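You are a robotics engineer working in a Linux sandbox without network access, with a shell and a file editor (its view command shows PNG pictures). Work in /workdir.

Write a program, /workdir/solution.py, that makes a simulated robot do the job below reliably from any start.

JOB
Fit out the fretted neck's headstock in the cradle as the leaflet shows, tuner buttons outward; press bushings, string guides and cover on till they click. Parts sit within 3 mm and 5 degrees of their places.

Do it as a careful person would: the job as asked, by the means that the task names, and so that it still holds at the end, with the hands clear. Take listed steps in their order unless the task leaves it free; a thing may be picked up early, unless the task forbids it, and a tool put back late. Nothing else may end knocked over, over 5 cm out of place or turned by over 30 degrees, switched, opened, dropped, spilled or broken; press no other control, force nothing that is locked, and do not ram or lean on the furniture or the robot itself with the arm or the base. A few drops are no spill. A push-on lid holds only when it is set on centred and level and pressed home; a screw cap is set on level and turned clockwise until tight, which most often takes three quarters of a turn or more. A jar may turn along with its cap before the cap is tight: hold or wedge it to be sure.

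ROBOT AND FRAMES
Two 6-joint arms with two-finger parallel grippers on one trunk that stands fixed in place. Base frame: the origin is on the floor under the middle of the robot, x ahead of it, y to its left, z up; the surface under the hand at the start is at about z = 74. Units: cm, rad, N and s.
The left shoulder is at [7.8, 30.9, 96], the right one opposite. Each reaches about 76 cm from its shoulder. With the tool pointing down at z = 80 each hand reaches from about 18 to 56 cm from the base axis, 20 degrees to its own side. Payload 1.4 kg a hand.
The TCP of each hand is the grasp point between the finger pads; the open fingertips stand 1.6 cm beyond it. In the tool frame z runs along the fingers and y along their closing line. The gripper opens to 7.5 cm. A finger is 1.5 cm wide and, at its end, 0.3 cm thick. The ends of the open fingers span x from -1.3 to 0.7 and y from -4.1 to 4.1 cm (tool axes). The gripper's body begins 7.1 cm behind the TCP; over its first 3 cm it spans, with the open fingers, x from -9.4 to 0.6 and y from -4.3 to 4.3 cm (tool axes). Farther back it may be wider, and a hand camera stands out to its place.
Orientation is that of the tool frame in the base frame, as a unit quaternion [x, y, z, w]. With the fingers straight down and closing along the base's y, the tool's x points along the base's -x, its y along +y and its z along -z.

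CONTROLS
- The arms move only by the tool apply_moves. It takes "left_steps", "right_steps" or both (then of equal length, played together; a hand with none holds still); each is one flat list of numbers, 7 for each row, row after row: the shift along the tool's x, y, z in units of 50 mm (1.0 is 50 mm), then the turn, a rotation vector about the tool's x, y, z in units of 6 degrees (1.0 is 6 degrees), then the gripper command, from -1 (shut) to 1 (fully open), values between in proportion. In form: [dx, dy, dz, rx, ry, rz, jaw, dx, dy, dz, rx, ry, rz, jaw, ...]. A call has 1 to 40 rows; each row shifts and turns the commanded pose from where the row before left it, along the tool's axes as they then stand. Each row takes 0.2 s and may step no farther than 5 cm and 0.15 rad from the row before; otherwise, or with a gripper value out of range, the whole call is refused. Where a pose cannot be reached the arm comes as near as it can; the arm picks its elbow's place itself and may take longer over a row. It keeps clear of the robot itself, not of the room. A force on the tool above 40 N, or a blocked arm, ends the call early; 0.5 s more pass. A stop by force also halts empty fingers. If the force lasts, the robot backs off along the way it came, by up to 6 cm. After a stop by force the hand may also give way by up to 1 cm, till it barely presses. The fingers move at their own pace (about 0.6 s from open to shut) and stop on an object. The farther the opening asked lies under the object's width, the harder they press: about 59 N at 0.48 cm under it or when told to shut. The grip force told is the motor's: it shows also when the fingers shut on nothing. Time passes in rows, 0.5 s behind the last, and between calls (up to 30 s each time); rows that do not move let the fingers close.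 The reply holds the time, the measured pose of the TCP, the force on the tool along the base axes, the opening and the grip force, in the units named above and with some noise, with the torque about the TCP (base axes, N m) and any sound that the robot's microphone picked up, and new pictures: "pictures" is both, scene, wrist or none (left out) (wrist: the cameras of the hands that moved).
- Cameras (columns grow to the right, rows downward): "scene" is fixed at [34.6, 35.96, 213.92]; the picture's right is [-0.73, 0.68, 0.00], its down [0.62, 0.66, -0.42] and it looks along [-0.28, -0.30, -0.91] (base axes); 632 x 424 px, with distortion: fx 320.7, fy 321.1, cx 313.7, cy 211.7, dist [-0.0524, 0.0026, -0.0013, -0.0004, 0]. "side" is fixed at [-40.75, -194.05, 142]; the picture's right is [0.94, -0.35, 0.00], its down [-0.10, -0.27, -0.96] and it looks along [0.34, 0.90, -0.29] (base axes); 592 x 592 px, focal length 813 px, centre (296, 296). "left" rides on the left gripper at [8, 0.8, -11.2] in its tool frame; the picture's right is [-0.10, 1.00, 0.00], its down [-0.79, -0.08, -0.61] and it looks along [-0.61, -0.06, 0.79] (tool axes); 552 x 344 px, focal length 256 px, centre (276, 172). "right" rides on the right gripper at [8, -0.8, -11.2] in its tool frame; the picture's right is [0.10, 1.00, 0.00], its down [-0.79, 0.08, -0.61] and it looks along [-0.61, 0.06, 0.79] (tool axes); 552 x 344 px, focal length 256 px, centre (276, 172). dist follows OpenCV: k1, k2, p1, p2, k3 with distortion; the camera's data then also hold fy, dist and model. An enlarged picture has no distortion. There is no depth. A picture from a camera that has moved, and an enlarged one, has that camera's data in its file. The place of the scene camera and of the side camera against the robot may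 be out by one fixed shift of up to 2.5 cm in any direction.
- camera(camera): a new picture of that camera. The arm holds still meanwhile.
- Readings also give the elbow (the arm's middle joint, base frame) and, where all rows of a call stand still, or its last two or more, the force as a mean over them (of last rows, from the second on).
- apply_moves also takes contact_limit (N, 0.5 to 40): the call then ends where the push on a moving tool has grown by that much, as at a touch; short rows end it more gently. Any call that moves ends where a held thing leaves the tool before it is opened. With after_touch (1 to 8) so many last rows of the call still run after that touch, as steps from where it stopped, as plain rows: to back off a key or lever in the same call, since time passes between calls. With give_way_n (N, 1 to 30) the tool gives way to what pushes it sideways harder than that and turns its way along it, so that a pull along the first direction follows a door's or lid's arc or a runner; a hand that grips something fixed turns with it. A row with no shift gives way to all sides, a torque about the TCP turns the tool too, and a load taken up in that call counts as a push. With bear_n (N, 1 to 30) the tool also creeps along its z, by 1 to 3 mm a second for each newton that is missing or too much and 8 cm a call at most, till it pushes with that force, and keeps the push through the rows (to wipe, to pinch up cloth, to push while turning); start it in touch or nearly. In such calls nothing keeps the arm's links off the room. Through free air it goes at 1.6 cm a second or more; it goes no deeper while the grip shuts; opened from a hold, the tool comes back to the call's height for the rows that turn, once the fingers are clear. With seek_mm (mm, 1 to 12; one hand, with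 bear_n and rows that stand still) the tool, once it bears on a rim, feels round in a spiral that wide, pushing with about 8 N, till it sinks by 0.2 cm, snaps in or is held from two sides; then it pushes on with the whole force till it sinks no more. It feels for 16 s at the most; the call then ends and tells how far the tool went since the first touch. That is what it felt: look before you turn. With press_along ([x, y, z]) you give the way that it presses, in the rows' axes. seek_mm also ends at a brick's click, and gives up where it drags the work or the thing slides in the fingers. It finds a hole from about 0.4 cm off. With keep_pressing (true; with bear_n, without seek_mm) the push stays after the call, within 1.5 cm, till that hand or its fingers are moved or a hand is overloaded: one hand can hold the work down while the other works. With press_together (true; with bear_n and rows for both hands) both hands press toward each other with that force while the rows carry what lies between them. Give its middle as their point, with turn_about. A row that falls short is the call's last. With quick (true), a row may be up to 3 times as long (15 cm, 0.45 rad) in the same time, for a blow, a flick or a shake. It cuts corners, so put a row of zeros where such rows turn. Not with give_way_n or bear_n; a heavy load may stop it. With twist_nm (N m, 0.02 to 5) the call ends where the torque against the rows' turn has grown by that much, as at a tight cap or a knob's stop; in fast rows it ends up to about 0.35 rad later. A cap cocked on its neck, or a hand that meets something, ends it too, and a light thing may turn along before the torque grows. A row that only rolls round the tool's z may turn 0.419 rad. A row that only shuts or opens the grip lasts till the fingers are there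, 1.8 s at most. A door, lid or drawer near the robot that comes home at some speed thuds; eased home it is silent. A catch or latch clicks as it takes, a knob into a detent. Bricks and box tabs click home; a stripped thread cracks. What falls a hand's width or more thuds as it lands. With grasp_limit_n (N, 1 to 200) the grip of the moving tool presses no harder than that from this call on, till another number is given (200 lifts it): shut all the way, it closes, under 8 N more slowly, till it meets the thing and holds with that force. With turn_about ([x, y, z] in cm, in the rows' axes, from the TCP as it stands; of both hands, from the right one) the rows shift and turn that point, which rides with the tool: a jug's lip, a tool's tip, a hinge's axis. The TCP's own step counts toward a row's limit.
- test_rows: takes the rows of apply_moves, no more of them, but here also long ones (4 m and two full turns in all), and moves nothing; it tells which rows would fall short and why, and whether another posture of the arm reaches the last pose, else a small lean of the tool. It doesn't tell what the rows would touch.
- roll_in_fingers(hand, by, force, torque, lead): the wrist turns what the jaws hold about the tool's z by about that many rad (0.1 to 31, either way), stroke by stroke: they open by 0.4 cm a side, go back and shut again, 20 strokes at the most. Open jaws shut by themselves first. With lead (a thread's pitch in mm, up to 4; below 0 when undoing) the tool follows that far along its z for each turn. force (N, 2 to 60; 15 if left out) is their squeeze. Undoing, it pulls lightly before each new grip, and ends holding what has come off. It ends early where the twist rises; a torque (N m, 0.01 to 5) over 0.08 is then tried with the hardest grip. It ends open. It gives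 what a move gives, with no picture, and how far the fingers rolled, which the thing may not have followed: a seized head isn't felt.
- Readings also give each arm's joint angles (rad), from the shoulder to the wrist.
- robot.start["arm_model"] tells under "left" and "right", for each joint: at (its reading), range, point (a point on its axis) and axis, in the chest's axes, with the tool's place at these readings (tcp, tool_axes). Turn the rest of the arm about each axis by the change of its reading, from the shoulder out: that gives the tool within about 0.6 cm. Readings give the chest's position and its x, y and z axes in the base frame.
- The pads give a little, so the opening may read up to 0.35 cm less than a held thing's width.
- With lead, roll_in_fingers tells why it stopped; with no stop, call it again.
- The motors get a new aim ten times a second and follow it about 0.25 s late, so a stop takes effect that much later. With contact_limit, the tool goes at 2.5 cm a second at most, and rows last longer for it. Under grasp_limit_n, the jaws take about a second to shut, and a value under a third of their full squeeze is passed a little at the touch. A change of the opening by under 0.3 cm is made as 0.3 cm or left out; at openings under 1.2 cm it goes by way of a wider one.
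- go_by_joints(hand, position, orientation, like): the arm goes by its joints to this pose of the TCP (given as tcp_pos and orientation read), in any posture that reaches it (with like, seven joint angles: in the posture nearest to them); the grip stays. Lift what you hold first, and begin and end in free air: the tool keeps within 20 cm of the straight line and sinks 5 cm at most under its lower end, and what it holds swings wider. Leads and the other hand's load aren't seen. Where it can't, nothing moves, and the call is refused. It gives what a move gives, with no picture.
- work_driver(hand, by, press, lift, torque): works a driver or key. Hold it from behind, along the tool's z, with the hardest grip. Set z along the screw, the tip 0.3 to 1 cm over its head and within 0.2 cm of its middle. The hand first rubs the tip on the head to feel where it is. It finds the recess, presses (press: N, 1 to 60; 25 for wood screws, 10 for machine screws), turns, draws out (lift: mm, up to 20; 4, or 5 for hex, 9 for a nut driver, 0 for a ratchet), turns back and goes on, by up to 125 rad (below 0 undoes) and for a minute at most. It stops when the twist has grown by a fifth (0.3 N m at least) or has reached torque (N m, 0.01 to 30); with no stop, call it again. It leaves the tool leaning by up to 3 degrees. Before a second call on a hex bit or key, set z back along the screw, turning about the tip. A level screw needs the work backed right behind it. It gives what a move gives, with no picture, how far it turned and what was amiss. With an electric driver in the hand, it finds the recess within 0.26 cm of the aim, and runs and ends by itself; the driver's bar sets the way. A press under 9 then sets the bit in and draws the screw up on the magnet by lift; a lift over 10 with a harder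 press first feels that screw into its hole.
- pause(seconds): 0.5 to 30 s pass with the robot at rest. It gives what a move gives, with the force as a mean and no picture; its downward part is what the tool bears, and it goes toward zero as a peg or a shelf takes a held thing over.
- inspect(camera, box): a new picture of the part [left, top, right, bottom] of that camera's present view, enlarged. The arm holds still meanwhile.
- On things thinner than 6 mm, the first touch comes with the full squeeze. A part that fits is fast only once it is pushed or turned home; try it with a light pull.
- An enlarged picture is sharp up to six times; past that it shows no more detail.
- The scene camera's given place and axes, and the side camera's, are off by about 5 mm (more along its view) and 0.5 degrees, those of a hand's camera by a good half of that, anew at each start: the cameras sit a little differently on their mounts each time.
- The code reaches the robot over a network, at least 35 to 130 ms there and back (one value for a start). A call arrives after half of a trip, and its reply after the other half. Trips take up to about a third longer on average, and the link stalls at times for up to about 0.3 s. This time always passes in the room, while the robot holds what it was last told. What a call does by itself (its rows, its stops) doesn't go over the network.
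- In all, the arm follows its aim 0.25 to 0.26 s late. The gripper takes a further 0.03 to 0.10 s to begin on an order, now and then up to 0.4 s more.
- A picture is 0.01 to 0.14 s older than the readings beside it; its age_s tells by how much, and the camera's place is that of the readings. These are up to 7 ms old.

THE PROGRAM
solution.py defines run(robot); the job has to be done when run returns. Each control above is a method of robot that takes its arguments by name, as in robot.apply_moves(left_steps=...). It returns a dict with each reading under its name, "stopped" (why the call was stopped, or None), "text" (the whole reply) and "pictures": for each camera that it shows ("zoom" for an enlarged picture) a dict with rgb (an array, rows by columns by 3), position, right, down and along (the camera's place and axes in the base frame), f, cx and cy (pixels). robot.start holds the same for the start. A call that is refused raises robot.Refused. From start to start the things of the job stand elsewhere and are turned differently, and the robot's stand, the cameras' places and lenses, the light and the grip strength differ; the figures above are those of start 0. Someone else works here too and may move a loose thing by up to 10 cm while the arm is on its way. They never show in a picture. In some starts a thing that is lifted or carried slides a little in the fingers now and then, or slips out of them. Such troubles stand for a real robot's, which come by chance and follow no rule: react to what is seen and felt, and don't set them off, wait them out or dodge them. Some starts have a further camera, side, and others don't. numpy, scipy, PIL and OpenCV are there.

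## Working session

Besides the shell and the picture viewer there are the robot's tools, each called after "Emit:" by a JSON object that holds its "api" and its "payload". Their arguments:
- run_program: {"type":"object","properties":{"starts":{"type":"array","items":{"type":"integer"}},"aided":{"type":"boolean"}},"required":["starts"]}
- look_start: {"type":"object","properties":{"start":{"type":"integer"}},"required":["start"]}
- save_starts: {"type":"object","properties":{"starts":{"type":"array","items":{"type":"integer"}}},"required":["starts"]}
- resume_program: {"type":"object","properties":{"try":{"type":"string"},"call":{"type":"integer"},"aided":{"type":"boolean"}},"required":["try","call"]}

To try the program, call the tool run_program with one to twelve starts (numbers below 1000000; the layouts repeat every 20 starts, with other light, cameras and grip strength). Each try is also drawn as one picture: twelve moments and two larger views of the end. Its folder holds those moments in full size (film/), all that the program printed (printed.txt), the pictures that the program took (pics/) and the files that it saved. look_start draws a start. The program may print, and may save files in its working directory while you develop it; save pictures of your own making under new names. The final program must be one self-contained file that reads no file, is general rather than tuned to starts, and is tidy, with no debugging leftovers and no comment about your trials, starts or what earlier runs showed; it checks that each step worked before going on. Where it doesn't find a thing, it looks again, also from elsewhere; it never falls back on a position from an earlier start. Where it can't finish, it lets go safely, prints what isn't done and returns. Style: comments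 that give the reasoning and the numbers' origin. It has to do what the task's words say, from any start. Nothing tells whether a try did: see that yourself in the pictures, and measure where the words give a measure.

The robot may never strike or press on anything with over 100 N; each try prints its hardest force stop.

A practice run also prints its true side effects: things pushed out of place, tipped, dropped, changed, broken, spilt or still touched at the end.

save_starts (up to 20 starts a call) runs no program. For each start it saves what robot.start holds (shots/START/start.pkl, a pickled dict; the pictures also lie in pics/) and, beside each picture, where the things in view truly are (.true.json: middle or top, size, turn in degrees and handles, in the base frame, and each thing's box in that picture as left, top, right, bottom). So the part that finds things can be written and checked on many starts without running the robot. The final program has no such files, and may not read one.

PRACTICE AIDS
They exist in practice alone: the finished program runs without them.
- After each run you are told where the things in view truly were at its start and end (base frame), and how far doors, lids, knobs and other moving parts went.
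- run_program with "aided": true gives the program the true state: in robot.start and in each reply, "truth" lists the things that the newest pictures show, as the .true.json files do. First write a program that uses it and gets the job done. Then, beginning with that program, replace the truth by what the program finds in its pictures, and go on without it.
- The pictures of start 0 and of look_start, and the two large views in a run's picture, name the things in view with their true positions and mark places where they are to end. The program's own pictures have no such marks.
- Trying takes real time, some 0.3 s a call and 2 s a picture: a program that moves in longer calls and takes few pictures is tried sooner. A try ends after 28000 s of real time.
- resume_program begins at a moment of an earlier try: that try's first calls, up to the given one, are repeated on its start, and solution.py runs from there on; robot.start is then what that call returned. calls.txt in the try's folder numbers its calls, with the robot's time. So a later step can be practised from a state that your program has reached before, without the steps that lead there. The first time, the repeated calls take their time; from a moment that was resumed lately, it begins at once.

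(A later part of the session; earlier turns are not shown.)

Emit:
{"api": "run_program", "payload": {"starts": [2001,2002,2004,2005,2006,2007,2010,2011,2013,2016,2018,2019], "aided": true}}

```text
start 2001: the program ran to its end; ended at 860 s after 689 calls; force stops 0; side effects: none; picture: runs/029_start2001/film.png
truly, at the start (base frame, cm): fretted neck middle [44.5, -25.0, 75.3], turned -89.0 degrees; machine head middle [39.0, 12.1, 75.9], turned -12.0 degrees; machine head middle [56.6, 35.7, 75.9], turned 48.0 degrees; machine head middle [36.0, -2.6, 75.9], turned -26.0 degrees; machine head middle [65.0, 35.6, 75.9], turned 130.0 degrees; machine head middle [43.5, 24.7, 75.9], turned 116.0 degrees; machine head middle [45.7, 31.4, 75.9], turned 167.0 degrees; slotted bone nut middle [61.3, 23.8, 76.0], turned -144.0 degrees; tuner bushing middle [37.4, 27.5, 74.6], turned -29.0 degrees; tuner bushing middle [40.8, 17.4, 74.6], turned -146.0 degrees; tuner bushing middle [46.4, 37.1, 74.6], turned -39.0 degrees; tuner bushing middle [57.6, 22.4, 76.0], turned -169.0 degrees; tuner bushing middle [34.9, 15.4, 74.6], turned -48.0 degrees; tuner bushing middle [44.5, 16.8, 74.6], turned -145.0 degrees; string guide middle [38.4, 21.2, 74.6], turned 159.0 degrees; string guide middle [35.8, 3.8, 74.6], turned -150.0 degrees
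truly, at the end (base frame, cm): fretted neck middle [48.7, -21.7, 76.6], turned -89.0 degrees; machine head middle [61.5, 10.7, 77.9], turned -90.0 degrees; machine head middle [54.3, 3.0, 77.9], turned 90.0 degrees; machine head middle [61.4, 6.7, 77.9], turned -90.0 degrees; machine head middle [61.3, 3.0, 77.9], turned -90.0 degrees; machine head middle [54.1, 10.6, 77.9], turned 90.0 degrees; machine head middle [54.1, 6.8, 77.9], turned 90.0 degrees; slotted bone nut middle [61.3, 23.8, 76.0], turned -144.0 degrees; tuner bushing middle [40.8, 17.4, 74.6], turned -146.0 degrees; tuner bushing middle [57.6, 22.4, 76.0], turned -169.0 degrees; tuner bushing middle [34.9, 15.4, 74.6], turned -48.0 degrees; tuner bushing middle [44.5, 16.8, 74.6], turned -145.0 degrees; string guide middle [38.4, 21.2, 74.6], turned 159.0 degrees; string guide middle [35.8, 3.8, 74.6], turned -150.0 degrees; truss rod cover middle [45.7, 11.7, 74.6], turned 125.0 degrees; bushing block middle [59.2, 26.0, 75.1], turned -90.0 degrees
Setback: the held thing left the tool
Setback: the neck is not where it was
Setback: no grasp for a neck
Setback: no grasp for a neck
Setback: no grasp for a neck
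Setback: no grasp for a neck
Setback: no grasp for a neck
Setback: no grasp for a neck
Setback: no grasp for a neck
Setback: no grasp for a neck
Setback: no grasp for a neck
Setback: no grasp for a neck
Setback: no grasp for a neck
stopped by limit Counter({'bushing': 6, 'string guide': 2, 'neck': 1, 'cover': 1, 'nut': 1})
689 237

start 2002: the program ran to its end; ended at 1163 s after 910 calls; force stops 0; side effects: none; picture: runs/029_start2002/film.png
truly, at the start (base frame, cm): fretted neck middle [39.0, -32.3, 75.3], turned -89.0 degrees; machine head middle [55.5, 31.0, 75.9], turned -21.0 degrees; machine head middle [38.3, 26.1, 75.9], turned -65.0 degrees; machine head middle [40.3, 13.4, 75.9], turned -89.0 degrees; machine head middle [45.9, 21.3, 75.9], turned 134.0 degrees; machine head middle [39.5, 17.6, 75.9], turned 77.0 degrees; machine head middle [45.0, 7.5, 75.9], turned 52.0 degrees; slotted bone nut middle [50.5, 31.7, 74.6], turned -154.0 degrees; tuner bushing middle [33.7, 16.4, 74.6], turned -119.0 degrees; tuner bushing middle [65.5, 29.7, 74.6], turned 37.0 degrees; tuner bushing middle [45.2, 12.7, 74.6], turned 90.0 degrees; tuner bushing middle [53.3, 27.0, 74.6], turned 20.0 degrees; string guide middle [60.7, 30.7, 74.6], turned 118.0 degrees; string guide middle [35.2, 21.7, 74.6], turned 147.0 degrees; truss rod cover middle [36.3, 6.6, 74.6], turned 48.0 degrees; neck cradle middle [57.8, -23.0, 76.2], turned -90.0 degrees
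truly, at the end (base frame, cm): fretted neck middle [45.1, -29.1, 75.2], turned -90.0 degrees; machine head middle [61.3, -1.9, 77.9], turned -90.0 degrees; machine head middle [61.4, 5.6, 77.9], turned -91.0 degrees; machine head middle [61.3, 1.9, 77.9], turned -90.0 degrees; machine head middle [54.1, -2.0, 77.9], turned 90.0 degrees; machine head middle [54.1, 1.8, 77.9], turned 90.0 degrees; machine head middle [54.1, 5.6, 77.9], turned 90.0 degrees; slotted bone nut middle [50.5, 31.7, 74.6], turned -154.0 degrees; tuner bushing middle [33.7, 16.4, 74.6], turned -119.0 degrees; tuner bushing middle [64.9, 14.1, 74.6], turned -173.0 degrees; tuner bushing middle [63.4, 24.6, 76.0], turned -54.0 degrees; tuner bushing middle [65.5, 29.7, 74.6], turned 37.0 degrees; tuner bushing middle [45.2, 12.7, 74.6], turned 90.0 degrees; tuner bushing middle [53.3, 27.0, 74.6], turned 20.0 degrees; string guide middle [60.7, 30.7, 74.6], turned 118.0 degrees; truss rod cover middle [36.3, 6.6, 74.6], turned 48.0 degrees
Setback: the held thing left the tool
Setback: the neck is not where it was
Setback: the neck is not where it was
Setback: the neck is not where it was
Setback: the neck is not where it was
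Setback: the neck is not where it was
Setback: the neck is not where it was
Setback: the neck is not where it was
Setback: the neck is not where it was
Setback: the neck is not where it was
Setback: the neck is not where it was
Setback: the neck is not where it was
Setback: the neck is not where it was
stopped by limit Counter({'bushing': 6, 'string guide': 2, 'neck': 1, 'cover': 1, 'nut': 1})
910 368

start 2004: the program ran to its end; ended at 1165 s after 863 calls; force stops 0; side effects: none; picture: runs/029_start2004/film.png
truly, at the start (base frame, cm): fretted neck middle [43.0, -30.9, 75.3], turned -89.0 degrees; machine head middle [41.3, 23.2, 75.9], turned -118.0 degrees; machine head middle [41.9, 17.1, 75.9], turned 80.0 degrees; machine head middle [46.9, 24.6, 75.9], turned -15.0 degrees; machine head middle [45.4, 32.0, 75.9], turned 156.0 degrees; machine head middle [43.5, 10.3, 75.9], turned -119.0 degrees; machine head middle [36.6, 12.3, 75.9], turned 98.0 degrees; slotted bone nut middle [37.9, 29.9, 74.6], turned -116.0 degrees; tuner bushing middle [49.8, 29.6, 74.6], turned -167.0 degrees; tuner bushing middle [43.1, 5.6, 74.6], turned 91.0 degrees; tuner bushing middle [58.4, 33.7, 74.6], turned -63.0 degrees; tuner bushing middle [50.7, 16.3, 74.6], turned 51.0 degrees; string guide middle [54.5, 30.2, 74.6], turned -10.0 degrees; truss rod cover middle [34.5, -2.9, 74.6], turned -145.0 degrees; neck cradle middle [57.8, -23.0, 76.2], turned -90.0 degrees
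truly, at the end (base frame, cm): fretted neck middle [49.7, -26.1, 76.9], turned -91.0 degrees; machine head middle [61.3, 1.9, 77.9], turned -90.0 degrees; machine head middle [54.3, 1.9, 77.9], turned 90.0 degrees; machine head middle [61.4, -2.1, 77.9], turned -90.0 degrees; machine head middle [54.2, -2.0, 77.9], turned 90.0 degrees; machine head middle [61.5, 5.6, 77.9], turned -90.0 degrees; machine head middle [54.2, 5.7, 77.9], turned 90.0 degrees; slotted bone nut middle [37.9, 29.9, 74.6], turned -116.0 degrees; tuner bushing middle [49.8, 29.6, 74.6], turned -167.0 degrees; tuner bushing middle [62.0, 30.5, 74.6], turned -73.0 degrees; tuner bushing middle [43.1, 5.6, 74.6], turned 91.0 degrees; tuner bushing middle [58.4, 33.7, 74.6], turned -63.0 degrees; tuner bushing middle [50.7, 16.3, 74.6], turned 51.0 degrees; string guide middle [54.5, 30.2, 74.6], turned -10.0 degrees; truss rod cover middle [34.5, -2.9, 74.6], turned -145.0 degrees; neck cradle middle [57.8, -23.0, 76.2], turned -90.0 degrees
Setback: the cradle and the neck are not where they seemed
Setback: the cradle and the neck are not where they seemed
Setback: the cradle and the neck are not where they seemed
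Setback: the held thing left the tool
Setback: the neck is not where it was
Setback: the neck is not where it was
Setback: the neck is not where it was
Setback: the neck is not where it was
Setback: the neck is not where it was
Setback: the neck is not where it was
Setback: the neck is not where it was
Setback: the neck is not where it was
Setback: the neck is not where it was
stopped by limit Counter({'bushing': 6, 'string guide': 2, 'neck': 1, 'cover': 1, 'nut': 1})
863 339

start 2005: the program ran to its end; ended at 1380 s after 1198 calls; force stops 0; side effects: none; picture: runs/029_start2005/film.png
truly, at the start (base frame, cm): fretted neck middle [25.8, -31.1, 75.3], turned -89.0 degrees; machine head middle [29.2, 25.6, 75.9], turned 142.0 degrees; machine head middle [20.7, 22.3, 75.9], turned 112.0 degrees; machine head middle [22.0, 30.7, 75.9], turned -176.0 degrees; machine head middle [23.8, 13.4, 75.9], turned -47.0 degrees; machine head middle [36.6, 29.4, 75.9], turned 90.0 degrees; machine head middle [48.1, 32.2, 75.9], turned -149.0 degrees; slotted bone nut middle [47.0, 25.2, 76.0], turned 86.0 degrees; tuner bushing middle [33.4, -5.0, 74.6], turned -178.0 degrees; tuner bushing middle [29.4, 7.6, 74.6], turned -77.0 degrees; tuner bushing middle [43.3, 33.5, 74.6], turned 149.0 degrees; tuner bushing middle [34.6, 20.9, 74.6], turned 32.0 degrees; tuner bushing middle [33.0, 8.8, 74.6], turned -154.0 degrees; tuner bushing middle [25.0, 6.9, 74.6], turned 77.0 degrees; string guide middle [45.0, 14.3, 74.6], turned 160.0 degrees; string guide middle [29.3, 16.7, 74.6], turned 36.0 degrees
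truly, at the end (base frame, cm): fretted neck middle [42.8, -22.2, 79.9], turned -90.0 degrees; machine head middle [39.2, 1.7, 77.9], turned 90.0 degrees; machine head middle [39.3, 5.6, 77.9], turned 91.0 degrees; machine head middle [46.4, 5.6, 77.9], turned -91.0 degrees; machine head middle [39.2, -1.9, 77.9], turned 90.0 degrees; slotted bone nut middle [47.0, 25.2, 76.0], turned 86.0 degrees; tuner bushing middle [33.4, -5.0, 74.6], turned -178.0 degrees; tuner bushing middle [29.4, 7.6, 74.6], turned -77.0 degrees; tuner bushing middle [43.3, 33.5, 74.6], turned 149.0 degrees; tuner bushing middle [34.6, 20.9, 74.6], turned 32.0 degrees; tuner bushing middle [33.0, 8.8, 74.6], turned -154.0 degrees; tuner bushing middle [25.0, 6.9, 74.6], turned 77.0 degrees; string guide middle [45.0, 14.3, 74.6], turned 160.0 degrees; string guide middle [29.3, 16.7, 74.6], turned 36.0 degrees; truss rod cover middle [29.7, 3.6, 74.6], turned 0.0 degrees; neck cradle middle [42.8, -23.0, 76.2], turned -90.0 degrees
Setback: the held thing left the tool
Setback: no machine head is to be seen
Setback: the machine head is not where it was
Setback: no machine head is to be seen
Setback: no machine head is to be seen
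Setback: no machine head is to be seen
stopped by limit Counter({'bushing': 6, 'machine head': 3, 'string guide': 2, 'neck': 1, 'cover': 1, 'nut': 1})
1198 608

start 2006: the program ran to its end; ended at 1239 s after 958 calls; force stops 0; side effects: none; picture: runs/029_start2006/film.png
truly, at the start (base frame, cm): fretted neck middle [31.9, -40.8, 75.3], turned -85.0 degrees; machine head middle [33.1, 18.3, 75.9], turned -153.0 degrees; machine head middle [26.6, 12.2, 75.9], turned 179.0 degrees; machine head middle [27.1, 6.4, 75.9], turned -69.0 degrees; machine head middle [32.8, -0.2, 75.9], turned 69.0 degrees; machine head middle [43.7, 24.8, 75.9], turned -84.0 degrees; machine head middle [34.5, 6.8, 75.9], turned -87.0 degrees; slotted bone nut middle [40.1, 15.3, 76.0], turned -136.0 degrees; tuner bushing middle [51.8, 27.9, 74.6], turned 131.0 degrees; tuner bushing middle [24.9, 25.8, 74.6], turned 115.0 degrees; tuner bushing middle [43.3, 28.6, 74.6], turned -76.0 degrees; tuner bushing middle [46.1, 10.4, 76.0], turned 46.0 degrees; tuner bushing middle [26.5, 21.1, 74.6], turned 33.0 degrees; tuner bushing middle [55.6, 23.4, 74.6], turned 35.0 degrees; string guide middle [50.2, 22.8, 74.6], turned -167.0 degrees; string guide middle [38.7, 22.9, 74.6], turned -172.0 degrees
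truly, at the end (base frame, cm): fretted neck middle [31.4, -40.7, 75.3], turned -84.0 degrees; machine head middle [51.4, 0.6, 77.9], turned -90.0 degrees; machine head middle [44.1, -3.3, 77.9], turned 91.0 degrees; machine head middle [51.3, -7.0, 77.9], turned -90.0 degrees; machine head middle [44.2, -7.0, 77.9], turned 90.0 degrees; machine head middle [44.1, 0.6, 77.9], turned 89.0 degrees; machine head middle [51.3, -3.2, 77.9], turned -90.0 degrees; slotted bone nut middle [40.1, 15.3, 76.0], turned -136.0 degrees; tuner bushing middle [51.8, 27.9, 74.6], turned 131.0 degrees; tuner bushing middle [24.9, 25.8, 74.6], turned 115.0 degrees; tuner bushing middle [43.3, 28.6, 74.6], turned -76.0 degrees; tuner bushing middle [46.1, 10.4, 76.0], turned 46.0 degrees; tuner bushing middle [26.5, 21.1, 74.6], turned 33.0 degrees; tuner bushing middle [55.6, 23.4, 74.6], turned 35.0 degrees; string guide middle [50.2, 22.8, 74.6], turned -167.0 degrees; string guide middle [38.7, 22.9, 74.6], turned -172.0 degrees
Setback: the held thing left the tool
Setback: the neck is not where it was
Setback: the neck is not where it was
Setback: the neck is not where it was
Setback: the neck is not where it was
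Setback: the neck is not where it was
Setback: the neck is not where it was
Setback: the neck is not where it was
Setback: the neck is not where it was
Setback: the neck is not where it was
Setback: the neck is not where it was
Setback: the neck is not where it was
Setback: the neck is not where it was
stopped by limit Counter({'bushing': 6, 'string guide': 2, 'neck': 1, 'cover': 1, 'nut': 1})
958 373

start 2007: the program ran to its end; ended at 872 s after 675 calls; force stops 0; side effects: none; picture: runs/029_start2007/film.png
truly, at the start (base frame, cm): fretted neck middle [27.8, -42.4, 75.3], turned -94.0 degrees; machine head middle [26.7, 11.5, 75.9], turned 160.0 degrees; machine head middle [29.7, 4.4, 75.9], turned 80.0 degrees; machine head middle [25.9, 18.3, 75.9], turned -86.0 degrees; machine head middle [21.7, 3.6, 75.9], turned 89.0 degrees; machine head middle [46.3, 21.2, 75.9], turned -85.0 degrees; machine head middle [32.5, 9.4, 75.9], turned 87.0 degrees; slotted bone nut middle [49.4, 7.2, 76.0], turned -124.0 degrees; tuner bushing middle [25.1, -5.1, 74.6], turned -4.0 degrees; tuner bushing middle [33.3, 14.0, 74.6], turned -77.0 degrees; tuner bushing middle [30.7, -6.8, 74.6], turned -177.0 degrees; tuner bushing middle [35.2, 23.7, 74.6], turned 71.0 degrees; tuner bushing middle [29.8, -2.5, 74.6], turned 172.0 degrees; string guide middle [40.5, 21.9, 74.6], turned 17.0 degrees; string guide middle [45.6, 3.8, 74.6], turned 162.0 degrees; truss rod cover middle [42.9, 12.8, 76.1], turned 77.0 degrees
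truly, at the end (base frame, cm): fretted neck middle [42.7, -32.5, 78.4], turned -90.0 degrees; machine head middle [46.3, -8.2, 77.9], turned -90.0 degrees; machine head middle [39.1, -4.5, 77.9], turned 90.0 degrees; machine head middle [46.4, -12.0, 77.9], turned -89.0 degrees; machine head middle [39.1, -8.2, 77.9], turned 90.0 degrees; machine head middle [46.4, -4.4, 77.9], turned -88.0 degrees; machine head middle [39.1, -12.0, 77.9], turned 90.0 degrees; slotted bone nut middle [49.4, 7.2, 76.0], turned -124.0 degrees; tuner bushing middle [25.1, -5.1, 74.6], turned -4.0 degrees; tuner bushing middle [33.3, 14.0, 74.6], turned -77.0 degrees; tuner bushing middle [30.7, -6.8, 74.6], turned -177.0 degrees; tuner bushing middle [35.2, 23.7, 74.6], turned 71.0 degrees; tuner bushing middle [29.8, -2.5, 74.6], turned 172.0 degrees; string guide middle [40.5, 21.9, 74.6], turned 17.0 degrees; string guide middle [45.6, 3.8, 74.6], turned 162.0 degrees; truss rod cover middle [42.9, 12.8, 76.1], turned 77.0 degrees
Setback: the held thing left the tool
Setback: the neck is not where it was
Setback: the neck is not where it was
Setback: the neck is not where it was
stopped by limit Counter({'bushing': 6, 'string guide': 2, 'cover': 1, 'nut': 1})
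675 244

start 2010: the program ran to its end; ended at 1120 s after 838 calls; force stops 0; side effects: none; picture: runs/029_start2010/film.png
truly, at the start (base frame, cm): fretted neck middle [36.1, -29.5, 75.2], turned -90.0 degrees; machine head middle [40.7, 10.9, 75.9], turned -50.0 degrees; machine head middle [32.1, 22.0, 75.9], turned -77.0 degrees; machine head middle [33.7, 14.0, 75.9], turned 27.0 degrees; machine head middle [41.8, 22.5, 75.9], turned 5.0 degrees; machine head middle [30.9, 31.3, 75.9], turned 0.0 degrees; machine head middle [46.5, 31.3, 75.9], turned 31.0 degrees; slotted bone nut middle [42.4, 3.2, 74.6], turned -174.0 degrees; tuner bushing middle [37.3, 21.0, 74.6], turned 174.0 degrees; tuner bushing middle [55.0, 29.6, 74.6], turned 162.0 degrees; tuner bushing middle [35.4, 28.3, 74.6], turned -24.0 degrees; tuner bushing middle [51.4, 31.2, 74.6], turned -33.0 degrees; tuner bushing middle [57.9, 33.9, 74.6], turned 33.0 degrees; tuner bushing middle [32.4, 7.1, 74.6], turned 55.0 degrees; string guide middle [34.2, 33.9, 74.6], turned -113.0 degrees; string guide middle [28.7, 2.1, 74.6], turned -57.0 degrees
truly, at the end (base frame, cm): fretted neck middle [34.9, -29.3, 75.2], turned -91.0 degrees; machine head middle [56.4, 5.6, 77.9], turned -90.0 degrees; machine head middle [56.3, -2.1, 77.9], turned -90.0 degrees; machine head middle [49.1, -2.0, 77.9], turned 90.0 degrees; machine head middle [49.1, 5.6, 77.9], turned 90.0 degrees; machine head middle [56.4, 1.8, 77.9], turned -90.0 degrees; machine head middle [49.2, 1.8, 77.9], turned 90.0 degrees; slotted bone nut middle [42.4, 3.2, 74.6], turned -174.0 degrees; tuner bushing middle [37.3, 21.0, 74.6], turned 174.0 degrees; tuner bushing middle [55.0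, 29.6, 74.6], turned 162.0 degrees; tuner bushing middle [51.4, 31.2, 74.6], turned -33.0 degrees; tuner bushing middle [57.9, 33.9, 74.6], turned 33.0 degrees; tuner bushing middle [32.4, 7.1, 74.6], turned 55.0 degrees; string guide middle [28.7, 2.1, 74.6], turned -57.0 degrees; truss rod cover middle [56.6, 24.3, 76.0], turned 151.0 degrees; neck cradle middle [52.8, -23.0, 76.2], turned -90.0 degrees
Setback: the machine head is not where it was
Setback: the machine head is not where it was
Setback: the held thing left the tool
Setback: the neck is not where it was
Setback: the neck is not where it was
Setback: the neck is not where it was
Setback: the neck is not where it was
Setback: the neck is not where it was
Setback: the neck is not where it was
Setback: the neck is not where it was
Setback: the neck is not where it was
Setback: the neck is not where it was
Setback: the neck is not where it was
stopped by limit Counter({'bushing': 6, 'string guide': 2, 'neck': 1, 'cover': 1, 'nut': 1})
838 329

start 2011: the program ran to its end; ended at 1199 s after 891 calls; force stops 0; side effects: none; picture: runs/029_start2011/film.png
truly, at the start (base frame, cm): fretted neck middle [25.1, -30.9, 75.3], turned -87.0 degrees; machine head middle [23.9, 23.2, 75.9], turned 11.0 degrees; machine head middle [21.8, 5.1, 75.9], turned -112.0 degrees; machine head middle [29.9, 18.3, 75.9], turned -103.0 degrees; machine head middle [28.8, 30.2, 75.9], turned 167.0 degrees; machine head middle [30.6, 24.7, 75.9], turned -73.0 degrees; machine head middle [30.3, 13.3, 75.9], turned -93.0 degrees; slotted bone nut middle [40.6, 30.7, 74.6], turned -108.0 degrees; tuner bushing middle [37.5, 20.6, 76.0], turned -45.0 degrees; tuner bushing middle [45.6, 14.3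, 74.6], turned -153.0 degrees; tuner bushing middle [50.4, 29.6, 74.6], turned 175.0 degrees; tuner bushing middle [36.0, 30.8, 74.6], turned 30.0 degrees; tuner bushing middle [29.2, 3.8, 74.6], turned -12.0 degrees; tuner bushing middle [45.9, 28.2, 74.6], turned 102.0 degrees; truss rod cover middle [20.2, 13.2, 74.6], turned 95.0 degrees; neck cradle middle [42.8, -23.0, 76.2], turned -90.0 degrees
truly, at the end (base frame, cm): fretted neck middle [26.0, -30.6, 75.2], turned -86.0 degrees; machine head middle [39.2, 1.7, 77.9], turned 90.0 degrees; machine head middle [39.2, -2.1, 77.9], turned 91.0 degrees; machine head middle [46.3, 5.6, 77.9], turned -90.0 degrees; machine head middle [39.2, 5.6, 77.9], turned 91.0 degrees; machine head middle [46.3, 1.7, 77.9], turned -90.0 degrees; machine head middle [46.3, -2.0, 77.9], turned -90.0 degrees; slotted bone nut middle [40.6, 30.7, 74.6], turned -108.0 degrees; tuner bushing middle [37.5, 20.6, 76.0], turned -45.0 degrees; tuner bushing middle [45.6, 14.3, 74.6], turned -153.0 degrees; tuner bushing middle [50.4, 29.6, 74.6], turned 175.0 degrees; tuner bushing middle [29.2, 3.8, 74.6], turned -12.0 degrees; tuner bushing middle [45.9, 28.2, 74.6], turned 102.0 degrees; truss rod cover middle [20.2, 13.2, 74.6], turned 95.0 degrees; neck cradle middle [42.8, -23.0, 76.2], turned -90.0 degrees
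Setback: the machine head is not where it was
Setback: the held thing left the tool
Setback: the neck is not where it was
Setback: the neck is not where it was
Setback: the neck is not where it was
Setback: the neck is not where it was
Setback: the neck is not where it was
Setback: the neck is not where it was
Setback: the neck is not where it was
Setback: the neck is not where it was
Setback: the neck is not where it was
Setback: no clear way for the right arm
Setback: the neck is not where it was
stopped by limit Counter({'bushing': 6, 'string guide': 2, 'neck': 1, 'cover': 1, 'nut': 1})
891 361

start 2013: the program ran to its end; ended at 780 s after 618 calls; force stops 0; side effects: none; picture: runs/029_start2013/film.png
truly, at the start (base frame, cm): fretted neck middle [44.3, -30.0, 75.3], turned -88.0 degrees; machine head middle [62.9, 34.7, 75.9], turned -166.0 degrees; machine head middle [34.7, 24.7, 75.9], turned -76.0 degrees; machine head middle [34.6, 35.2, 75.9], turned -71.0 degrees; machine head middle [46.9, 31.6, 75.9], turned 173.0 degrees; machine head middle [46.1, 24.8, 75.9], turned 132.0 degrees; machine head middle [40.4, 20.1, 75.9], turned -3.0 degrees; slotted bone nut middle [55.5, 35.6, 74.6], turned 16.0 degrees; tuner bushing middle [44.9, 16.6, 74.6], turned -75.0 degrees; tuner bushing middle [36.1, 14.9, 74.6], turned 50.0 degrees; tuner bushing middle [41.9, 33.8, 74.6], turned -105.0 degrees; tuner bushing middle [35.4, 8.3, 74.6], turned 20.0 degrees; tuner bushing middle [41.2, 15.1, 74.6], turned 92.0 degrees; tuner bushing middle [41.9, 8.5, 74.6], turned -51.0 degrees; string guide middle [47.9, 38.4, 74.6], turned -77.0 degrees; string guide middle [40.4, 26.9, 74.6], turned 99.0 degrees
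truly, at the end (base frame, cm): fretted neck middle [57.9, -17.5, 78.4], turned -90.0 degrees; machine head middle [61.5, 3.0, 77.9], turned -89.0 degrees; machine head middle [54.3, 6.8, 77.9], turned 90.0 degrees; machine head middle [54.3, 10.6, 77.9], turned 90.0 degrees; machine head middle [54.3, 3.0, 77.9], turned 89.0 degrees; slotted bone nut middle [55.5, 35.6, 74.6], turned 16.0 degrees; tuner bushing middle [44.9, 16.6, 74.6], turned -75.0 degrees; tuner bushing middle [36.1, 14.9, 74.6], turned 50.0 degrees; tuner bushing middle [35.4, 8.3, 74.6], turned 20.0 degrees; tuner bushing middle [41.2, 15.1, 74.6], turned 92.0 degrees; tuner bushing middle [41.9, 8.5, 74.6], turned -51.0 degrees; truss rod cover middle [56.8, 22.3, 76.0], turned -31.0 degrees; leaflet middle [75.9, 14.5, 88.3], turned -90.0 degrees; bushing block middle [59.2, 26.0, 75.1], turned -90.0 degrees; neck cradle middle [57.8, -18.0, 76.2], turned -90.0 degrees
Setback: the held thing left the tool
Setback: the neck is not where it was
stopped by limit Counter({'bushing': 6, 'string guide': 2, 'cover': 1, 'nut': 1})
618 230

start 2016: the program ran to its end; ended at 1057 s after 775 calls; force stops 0; side effects: none; picture: runs/029_start2016/film.png
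truly, at the start (base frame, cm): fretted neck middle [43.3, -26.2, 75.3], turned -94.0 degrees; machine head middle [47.6, 29.1, 75.9], turned -45.0 degrees; machine head middle [50.4, 38.5, 75.9], turned -95.0 degrees; machine head middle [41.3, 16.1, 75.9], turned -73.0 degrees; machine head middle [61.6, 37.5, 75.9], turned -44.0 degrees; machine head middle [41.1, 29.9, 75.9], turned -7.0 degrees; machine head middle [46.6, 22.1, 75.9], turned 121.0 degrees; slotted bone nut middle [38.0, 10.4, 74.6], turned -145.0 degrees; tuner bushing middle [51.9, 22.8, 76.0], turned 145.0 degrees; tuner bushing middle [33.8, 35.6, 74.6], turned 148.0 degrees; tuner bushing middle [36.7, 20.5, 74.6], turned -66.0 degrees; tuner bushing middle [41.7, 24.0, 74.6], turned -73.0 degrees; tuner bushing middle [40.8, 36.4, 74.6], turned 73.0 degrees; string guide middle [48.8, 34.8, 74.6], turned -153.0 degrees; truss rod cover middle [56.7, 21.9, 76.0], turned 14.0 degrees; neck cradle middle [57.8, -18.0, 76.2], turned -90.0 degrees
truly, at the end (base frame, cm): fretted neck middle [44.0, -19.6, 75.2], turned -89.0 degrees; machine head middle [61.4, 3.0, 77.9], turned -91.0 degrees; machine head middle [54.3, 3.0, 77.9], turned 89.0 degrees; machine head middle [61.5, 10.6, 77.9], turned -90.0 degrees; machine head middle [61.4, 6.8, 77.9], turned -91.0 degrees; machine head middle [54.2, 6.8, 77.9], turned 90.0 degrees; machine head middle [54.2, 10.5, 77.9], turned 90.0 degrees; slotted bone nut middle [38.0, 10.4, 74.6], turned -145.0 degrees; tuner bushing middle [51.9, 22.8, 76.0], turned 145.0 degrees; tuner bushing middle [61.7, 29.2, 76.0], turned 105.0 degrees; tuner bushing middle [41.7, 24.0, 74.6], turned -73.0 degrees; string guide middle [59.7, 18.5, 74.6],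 turned 5.0 degrees; truss rod cover middle [56.7, 21.9, 76.0], turned 14.0 degrees; neck cradle middle [57.8, -18.0, 76.2], turned -90.0 degrees; bushing block middle [59.2, 26.0, 75.1], turned -90.0 degrees; leaflet middle [75.9, 14.5, 88.3], turned -90.0 degrees
Setback: the held thing left the tool
Setback: the neck is not where it was
Setback: the neck is not where it was
Setback: the neck is not where it was
Setback: the neck is not where it was
Setback: the neck is not where it was
Setback: the neck is not where it was
Setback: the neck is not where it was
Setback: the neck is not where it was
Setback: the neck is not where it was
Setback: the neck is not where it was
Setback: the neck is not where it was
Setback: the neck is not where it was
stopped by limit Counter({'bushing': 6, 'string guide': 2, 'neck': 1, 'cover': 1, 'nut': 1})
775 266

start 2018: the program ran to its end; ended at 828 s after 646 calls; force stops 0; side effects: none; picture: runs/029_start2018/film.png
truly, at the start (base frame, cm): fretted neck middle [40.0, -31.3, 75.3], turned -89.0 degrees; machine head middle [33.3, 14.2, 75.9], turned -126.0 degrees; machine head middle [33.1, 30.5, 75.9], turned -35.0 degrees; machine head middle [35.9, 5.0, 75.9], turned -162.0 degrees; machine head middle [56.9, 30.6, 75.9], turned -18.0 degrees; machine head middle [32.2, -13.2, 75.9], turned -178.0 degrees; machine head middle [41.9, 12.6, 75.9], turned 125.0 degrees; slotted bone nut middle [38.7, 26.5, 74.6], turned 180.0 degrees; tuner bushing middle [31.1, 24.2, 74.6], turned 121.0 degrees; tuner bushing middle [33.0, 0.1, 74.6], turned -74.0 degrees; tuner bushing middle [55.8, 15.0, 74.7], turned -160.0 degrees; tuner bushing middle [28.7, 20.5, 74.6], turned 150.0 degrees; tuner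 bushing middle [46.5, 30.9, 74.6], turned -2.0 degrees; tuner bushing middle [42.9, 5.2, 74.6], turned 59.0 degrees; string guide middle [41.2, 17.8, 74.6], turned 2.0 degrees; string guide middle [36.9, 20.8, 74.6], turned 96.0 degrees
truly, at the end (base frame, cm): fretted neck middle [52.8, -22.5, 78.4], turned -90.0 degrees; machine head middle [56.5, 5.5, 77.9], turned -90.0 degrees; machine head middle [56.5, -2.0, 77.9], turned -90.0 degrees; machine head middle [49.3, -2.1, 77.9], turned 90.0 degrees; machine head middle [56.5, 1.8, 77.9], turned -90.0 degrees; machine head middle [49.3, 1.7, 77.9], turned 90.0 degrees; machine head middle [49.3, 5.7, 77.9], turned 90.0 degrees; slotted bone nut middle [38.7, 26.5, 74.6], turned 180.0 degrees; tuner bushing middle [33.3, -0.2, 74.6], turned -34.0 degrees; tuner bushing middle [55.8, 15.0, 74.7], turned -160.0 degrees; tuner bushing middle [46.5, 30.9, 74.6], turned -2.0 degrees; tuner bushing middle [42.9, 5.2, 74.6], turned 59.0 degrees; string guide middle [41.2, 17.8, 74.6], turned 2.0 degrees; string guide middle [36.9, 20.8, 74.6], turned 96.0 degrees; truss rod cover middle [54.2, 22.9, 76.0], turned -147.0 degrees; leaflet middle [70.9, 9.5, 88.3], turned -90.0 degrees
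Setback: the held thing left the tool
stopped by limit Counter({'bushing': 6, 'string guide': 2, 'cover': 1, 'nut': 1})
646 231

start 2019: the program ran to its end; ended at 936 s after 827 calls; force stops 0; side effects: none; picture: runs/029_start2019/film.png
truly, at the start (base frame, cm): fretted neck middle [43.6, -36.4, 75.3], turned -91.0 degrees; machine head middle [38.2, 17.5, 75.9], turned -157.0 degrees; machine head middle [64.5, 33.2, 75.9], turned -113.0 degrees; machine head middle [41.3, 28.6, 75.9], turned 111.0 degrees; machine head middle [50.9, 31.3, 75.9], turned 94.0 degrees; machine head middle [35.3, 2.1, 75.9], turned 49.0 degrees; machine head middle [57.5, 29.9, 75.9], turned -9.0 degrees; slotted bone nut middle [64.7, 22.8, 76.0], turned 0.0 degrees; tuner bushing middle [65.8, 17.2, 76.0], turned 110.0 degrees; tuner bushing middle [46.5, 9.8, 74.6], turned 47.0 degrees; tuner bushing middle [35.7, 29.5, 74.6], turned 156.0 degrees; tuner bushing middle [47.0, 20.6, 74.6], turned 132.0 degrees; tuner bushing middle [39.6, 23.3, 74.6], turned -37.0 degrees; string guide middle [34.0, -3.4, 74.6], turned -100.0 degrees; string guide middle [41.0, 8.2, 74.6], turned -174.0 degrees; truss rod cover middle [63.7, 28.5, 74.6], turned -31.0 degrees
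truly, at the end (base frame, cm): fretted neck middle [57.8, -22.6, 78.4], turned -90.0 degrees; machine head middle [61.4, 1.8, 77.9], turned -89.0 degrees; machine head middle [61.4, -2.1, 77.9], turned -90.0 degrees; machine head middle [54.3, 5.5, 77.9], turned 90.0 degrees; machine head middle [54.3, 1.7, 77.9], turned 89.0 degrees; machine head middle [54.2, -2.1, 77.9], turned 90.0 degrees; machine head middle [61.5, 5.6, 77.9], turned -89.0 degrees; slotted bone nut middle [64.7, 22.8, 76.0], turned 0.0 degrees; tuner bushing middle [65.8, 17.2, 76.0], turned 110.0 degrees; tuner bushing middle [46.5, 9.8, 74.6], turned 47.0 degrees; tuner bushing middle [47.0, 20.6, 74.6], turned 132.0 degrees; tuner bushing middle [39.6, 23.3, 74.6], turned -37.0 degrees; tuner bushing middle [59.2, 17.7, 76.0], turned 141.0 degrees; string guide middle [34.0, -3.4, 74.6], turned -100.0 degrees; string guide middle [41.0, 8.2, 74.6], turned -174.0 degrees; truss rod cover middle [63.7, 28.5, 74.6], turned -31.0 degrees
Setback: the held thing left the tool
Setback: the neck is not where it was
stopped by limit Counter({'bushing': 6, 'string guide': 2, 'cover': 1, 'nut': 1})
827 293
```

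```bash
cd /workdir && cat src/7_survey.py
```

```text
class Survey:
    """Finds the cradle, the neck and the small parts, and finds them again when they have moved."""

    # A third to a half of what a true part of each kind explains at the least.
    LEAST_WORTH = {TUNER: 7.0, BUSHING: 2.5, GUIDE: 0.3, COVER: 4.5, NUT: 4.5}

    def __init__(self, scene):
        self.scene, self.rounds = scene, 0
        self.outlooks = collections.deque([(35, 22), (25, 0), (45, 30), (15, 15), (45, 10), (25, 35)])   # degrees inward and up

    # --- large things

    def locate(self, view, kind, middle, reach, yaws, height=BENCH_Z, least=0.55):
        """The fit of a large thing, sought by the edges round its origin in a square of the bench; or None."""
        back, found = inv(view.arm.camera), []
        screens = [screen for screen in self.scene.screens(view) if screen[0] is not kind.shape]
        steps = np.linspace(-reach, reach, 2 + int(reach / 3))
        for place in np.stack(np.meshgrid(steps, steps), -1).reshape(-1, 2) + middle[:2]:
            for yaw in yaws:
                T = back @ at(*place, height, yaw)
                origin = view.project(T[:3, 3])
                if not view.inside(origin):
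                    continue
                points, normals = view.edges(kind.shape, T, screens)
                near = norm(points, axis=1) < 12
                if near.sum() > 40:
                    cells = int(4 * view.f / T[2, 3] / 2)
                    score = view.votes(view.edge_maps(2), normals[near], view.project(apply(T, points[near])), cells, 2)
                    found.append((score.max() / np.sqrt(near.sum()), at(*on_level(view, origin + peak(score, 2), height), yaw)))
        best = (least, None)
        for _, P in sorted(found, key=lambda entry: -entry[0])[:5]:
            fit = Fit(view, kind.shape, back @ P, doubt(P, np.zeros(3), 0.6, 0.8, 3 * DEG, 3 * DEG), screens)
            whole = view.inside(view.project(apply(fit.T, ring(5, 1.5, sides=8)))).all()
            if fit.count > 80 and whole and fit.core > 0.5 and fit.support > best[0]:
                best = (fit.support, fit)
        return best[1]

    def enter(self, view, kind, fit, thing=None):
        """Takes a large thing into the filter: flat on the bench, unless it is found again clearly otherwise."""
        T = view.arm.camera @ fit.T
        if thing and (T[2, 3] > BENCH_Z + 0.8 or angle(T[:3, 2], UP) > 3 * DEG):
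            thing.put(T, doubt(T, np.zeros(3), 5, 3, 10 * DEG, 10 * DEG))
        else:
            T = at(*on_level(view, view.project(fit.T[:3, 3]), BENCH_Z), bearing(T[:, 0]))
            thing = thing or Thing(self.scene.belief, kind, T, np.zeros((6, 6)))
            thing.put(T, lying(T, 5, 10 * DEG))
        self.scene.accept(view, thing, fit)
        return thing

    def find_fixtures(self):
        """Looks from high above, close to the shoulders, where nothing stands in the way."""
        scene = self.scene
        scene.forget()
        for arm in scene.arms:
            scene.travel(arm, raised(scene.ready(arm), 3), within=2)
            for opening in (arm.OPEN, 1.2):
                arm.grip(opening)
                scene.measure(scene.picture(arm, arm.tool[:3, 3], 2.5 + opening / 2.5), Fingers(arm))
        for least in np.linspace(0.72, 0.55, len(self.outlooks)):       # a clear sight is worth a second look
            inward, pitch = self.outlooks[0]
            self.outlooks.rotate(-1)
            for arm in scene.arms[::-1]:
                heading = -inward * DEG * np.sign(arm.foot[1])
                place = np.r_[arm.foot[:2], 101] + 24 * np.array([np.cos(heading), np.sin(heading), 0])
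                scene.travel(arm, pose(tool_axes(heading, pitch * DEG), place), within=2)
                view = scene.picture(arm, apply(arm.camera, 30 * UP), 30)
                view.rough = True                     # from so far, one edge of a board passes for the next
                for thing in scene.things:
                    scene.measure(view, thing)
                # Both lie across the bench before the robot, the neck on the near side.
                if not scene.cradle and (fit := self.locate(view, CRADLE, (50, 2), 18, np.arange(84, 97, 6) * DEG, least=least)):
                    scene.cradle = self.enter(view, CRADLE, fit)
                if not scene.neck and (fit := self.locate(view, NECK, (36, -7), 20, np.arange(78, 103, 6) * DEG, least=least)):
                    scene.neck = self.enter(view, NECK, fit)
            if scene.cradle and scene.neck:
                return
        raise Setback('the cradle and the neck were not both found')

    def seek(self, kind, T, thing=None):
        """Looks from several sides for a large thing that lies within some 10 cm of this pose; or None."""
        scene, yaws = self.scene, bearing(T[:, 0]) + np.arange(-24, 25, 6) * DEG
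        for heading, slope in ((None, 25), (-50 * DEG, 35), (50 * DEG, 35)):
            view = scene.look_at(T[:3, 3], 18, scene.free_arms, 38, slope * DEG, heading)
            for other in (scene.cradle, scene.neck):
                if other is not thing and other.holder not in scene.arms:
                    scene.measure(view, other)
            for height in (0, 3, 6) if kind is NECK else [0]:           # on the bench, in the cradle, on the posts
                if fit := self.locate(view, kind, T[:3, 3], 11, yaws, BENCH_Z + height):
                    return self.enter(view, kind, fit, thing)
        return None

    def follow_up(self, thing):
        """Makes sure that a large loose thing is where it was, or else finds it again."""
        scene = self.scene
        view = scene.look_at(thing.pose[:3, 3], 11, scene.free_arms, 32, 25 * DEG)
        scene.measure(view, scene.cradle)
        fit = scene.fit(view, thing)
        if fit.support > 0.6 and fit.core > 0.5 and fit.surprise < 5:
            scene.accept(view, thing, fit)
        elif self.seek(thing.kind, thing.pose, thing):
            for turn in (-50 * DEG, 50 * DEG):
                view = scene.look_at(thing.pose[:3, 3], 11, scene.free_arms, 32, 45 * DEG, turn)
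                for other in (scene.cradle, thing):
                    scene.measure(view, other)

    def calibrate(self):
        """Each arm looks at the large things in several postures, which shows its errors."""
        scene = self.scene
        for arm in scene.arms[::-1]:
            scene.park(scene.other(arm))
            proofs = 0
            for thing, slope, turn in ((scene.cradle, 35, 0), (scene.neck, 10, 0), (scene.neck, 50, 50),
                                       (scene.cradle, 50, -50), (scene.cradle, 45, 50)):
                point = thing.T[:3, 3] + UP
                with contextlib.suppress(Setback):
                    view = scene.look_at(point, 9, [arm], 30, slope * DEG, bearing(point - arm.foot) + turn * DEG)
                    # With nothing on them yet they show most of their edges; a poorer fit is a false one.
                    seen = {other: scene.measure(view, other, least=0.62) for other in scene.things}
                    proofs += 1 if seen[thing] and scene.fit(view, thing).core > 0.5 else -1
            if proofs < 1:
                raise Setback('the cradle and the neck are not where they seemed')
        scene.block = self.seek(BLOCK, scene.cradle.T @ at(BLOCK_X, BLOCK_Y, 0), scene.block)

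    # --- small parts

    def take_in(self, view, point):
        """The part that a close picture shows at this point, entered in the filter; or None."""
        scene = self.scene
        for thing in scene.things:
            if norm(thing.place - point) < thing.shape.radius + 6:
                scene.measure(view, thing)
        found = Evidence(scene, view).identify(point)
        if not found:
            return None
        worth, kind, T, fit, level = found
        if worth < self.LEAST_WORTH[kind] or fit.support < 1.45 * kind.support or scene.shown(view, kind.shape, T) < 0.55:
            return None
        part = scene.add(kind, T, doubt(T, kind.balance, 2, *((0.04, 1.5 * DEG) if level else (0.3, 12 * DEG)), 30 * DEG))
        scene.accept(view, part, fit)
        return part

    def confirm(self, arm, part, closely=False):
        """Measures a part between the fingers that are about to take it, and makes sure that it is still there."""
        scene, point = self.scene, part.place
        if part is scene.neck:                        # its sides look the same all along: the other hand checks the headstock
            views = [scene.watching(scene.other(arm), apply(part.pose, UP), 9), scene.picture(arm, point, 8)]
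        else:
            views = [scene.picture(arm, point, 4.5 if closely else max(2.6, part.shape.radius + 0.5))]
        if closely:
            part.loosen(doubt(part.T, part.kind.balance, 0.15, 0.02, 0.3 * DEG, 2 * DEG / part.shape.radius))
        for view in views:
            for thing in [Fingers(view.arm)] + scene.things:
                if thing is not part and norm(apply(thing.pose, thing.shape.middle) - point) < thing.shape.radius + 6:
                    scene.measure(view, thing)
            there = scene.measure(view, part)
            if closely and part is not scene.neck:
                evidence = Evidence(scene, view, part)
                other = evidence.identify(point)
                if other and norm((apply(other[2], other[1].balance) - point)[:2]) < 1.2:          # a rival for the same spot
                    there = there and other[0] < 1.15 * evidence.trial(part.kind, part.pose)[0] + 1
            if not there:
                scene.lose(part)
                raise Setback(f'the {part.kind.name} is not where it was', point)

    def sound(self, seat, part, views):
        """Tries a part at each height in its seat, and where it was last seen.  Takes the best fit and returns its support."""
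        scene, left = self.scene, inv(seat.base.pose) @ part.pose
        rests = [raised(seat.T, height) for height in np.linspace(0, seat.travel, 2 + int(seat.travel / 0.3))]
        tries = [(T, 0.06, 1.5 * DEG, 0) for T in rests] + [(left, 0.1, 2 * DEG, 0), (left, 0.25, 10 * DEG, 0.06)]
        best = (-np.inf,)
        for T, sideways, tilt, handicap in tries[:1] if seat.clicked else tries:
            covariance = doubt(T, np.zeros(3), sideways, 0.12, *np.array([tilt, max(tilt, 3 * DEG)]) * min(1, 10 / part.shape.radius))
            part.put(T, covariance, seat.base)
            support = scene.support(views, part)
            if support - handicap > best[0]:
                best = (support - handicap, T, covariance)
        part.put(*best[1:], seat.base)
        if best[0] > part.kind.support:
            for view in views:
                scene.measure(view, part)
        return best[0]

    def scan(self, point, radius, slope=20 * DEG, heading=None, afresh=False):
        """Looks closely at all that a picture leaves unexplained.  Loose parts that it does not bear out are forgotten first."""
        scene = self.scene
        view = scene.look_at(point, radius, scene.free_arms, 34, slope, heading)
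        for thing in scene.things:
            loose = thing in scene.parts and thing.holder is None
            if (scene.measure(view, thing) is False or afresh) and loose and scene.shown(view, thing.shape, thing.pose, thing) > 0.7:
                scene.lose(thing)
        tried = []
        while len(tried) < 14:
            spots = [p for p in Evidence(scene, view).spots() if sum(norm(p - q) < 1.2 for q in tried) < 2]
            if not spots:
                return
            tried.append(spots[0])
            if not self.take_in(scene.picture(view.arm, spots[0], 4.5), spots[0]):
                tried.append(spots[0])

    def tiles(self):
        """Middles of patches that cover the open part of the bench, in a winding order."""
        xs, ys = np.linspace(BENCH_X[1] - 7, -15, 5), np.linspace(BENCH_Y[0] + 6, BENCH_Y[1] - 5, 3)
        grid = [(x, y, 0) for i, x in enumerate(xs) for y in ys[::(-1) ** i] if x > -8 or y > 0]
        return apply(self.scene.cradle.T, grid)

    def search(self, done, afresh=False):
        """Scans patch after patch until done() holds; each round looks from another side.

        Afresh, it also questions the parts that it knows: one of them may be the missing one, mistaken."""
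        heading, slope = [(None, 22), (70 * DEG, 35), (-70 * DEG, 35), (None, 5)][self.rounds % 4]
        for point in self.tiles():
            if done():
                return True
            with contextlib.suppress(Setback):
                self.scan(point, 8, slope * DEG, heading, afresh)
        self.rounds += 1
        return done()
```

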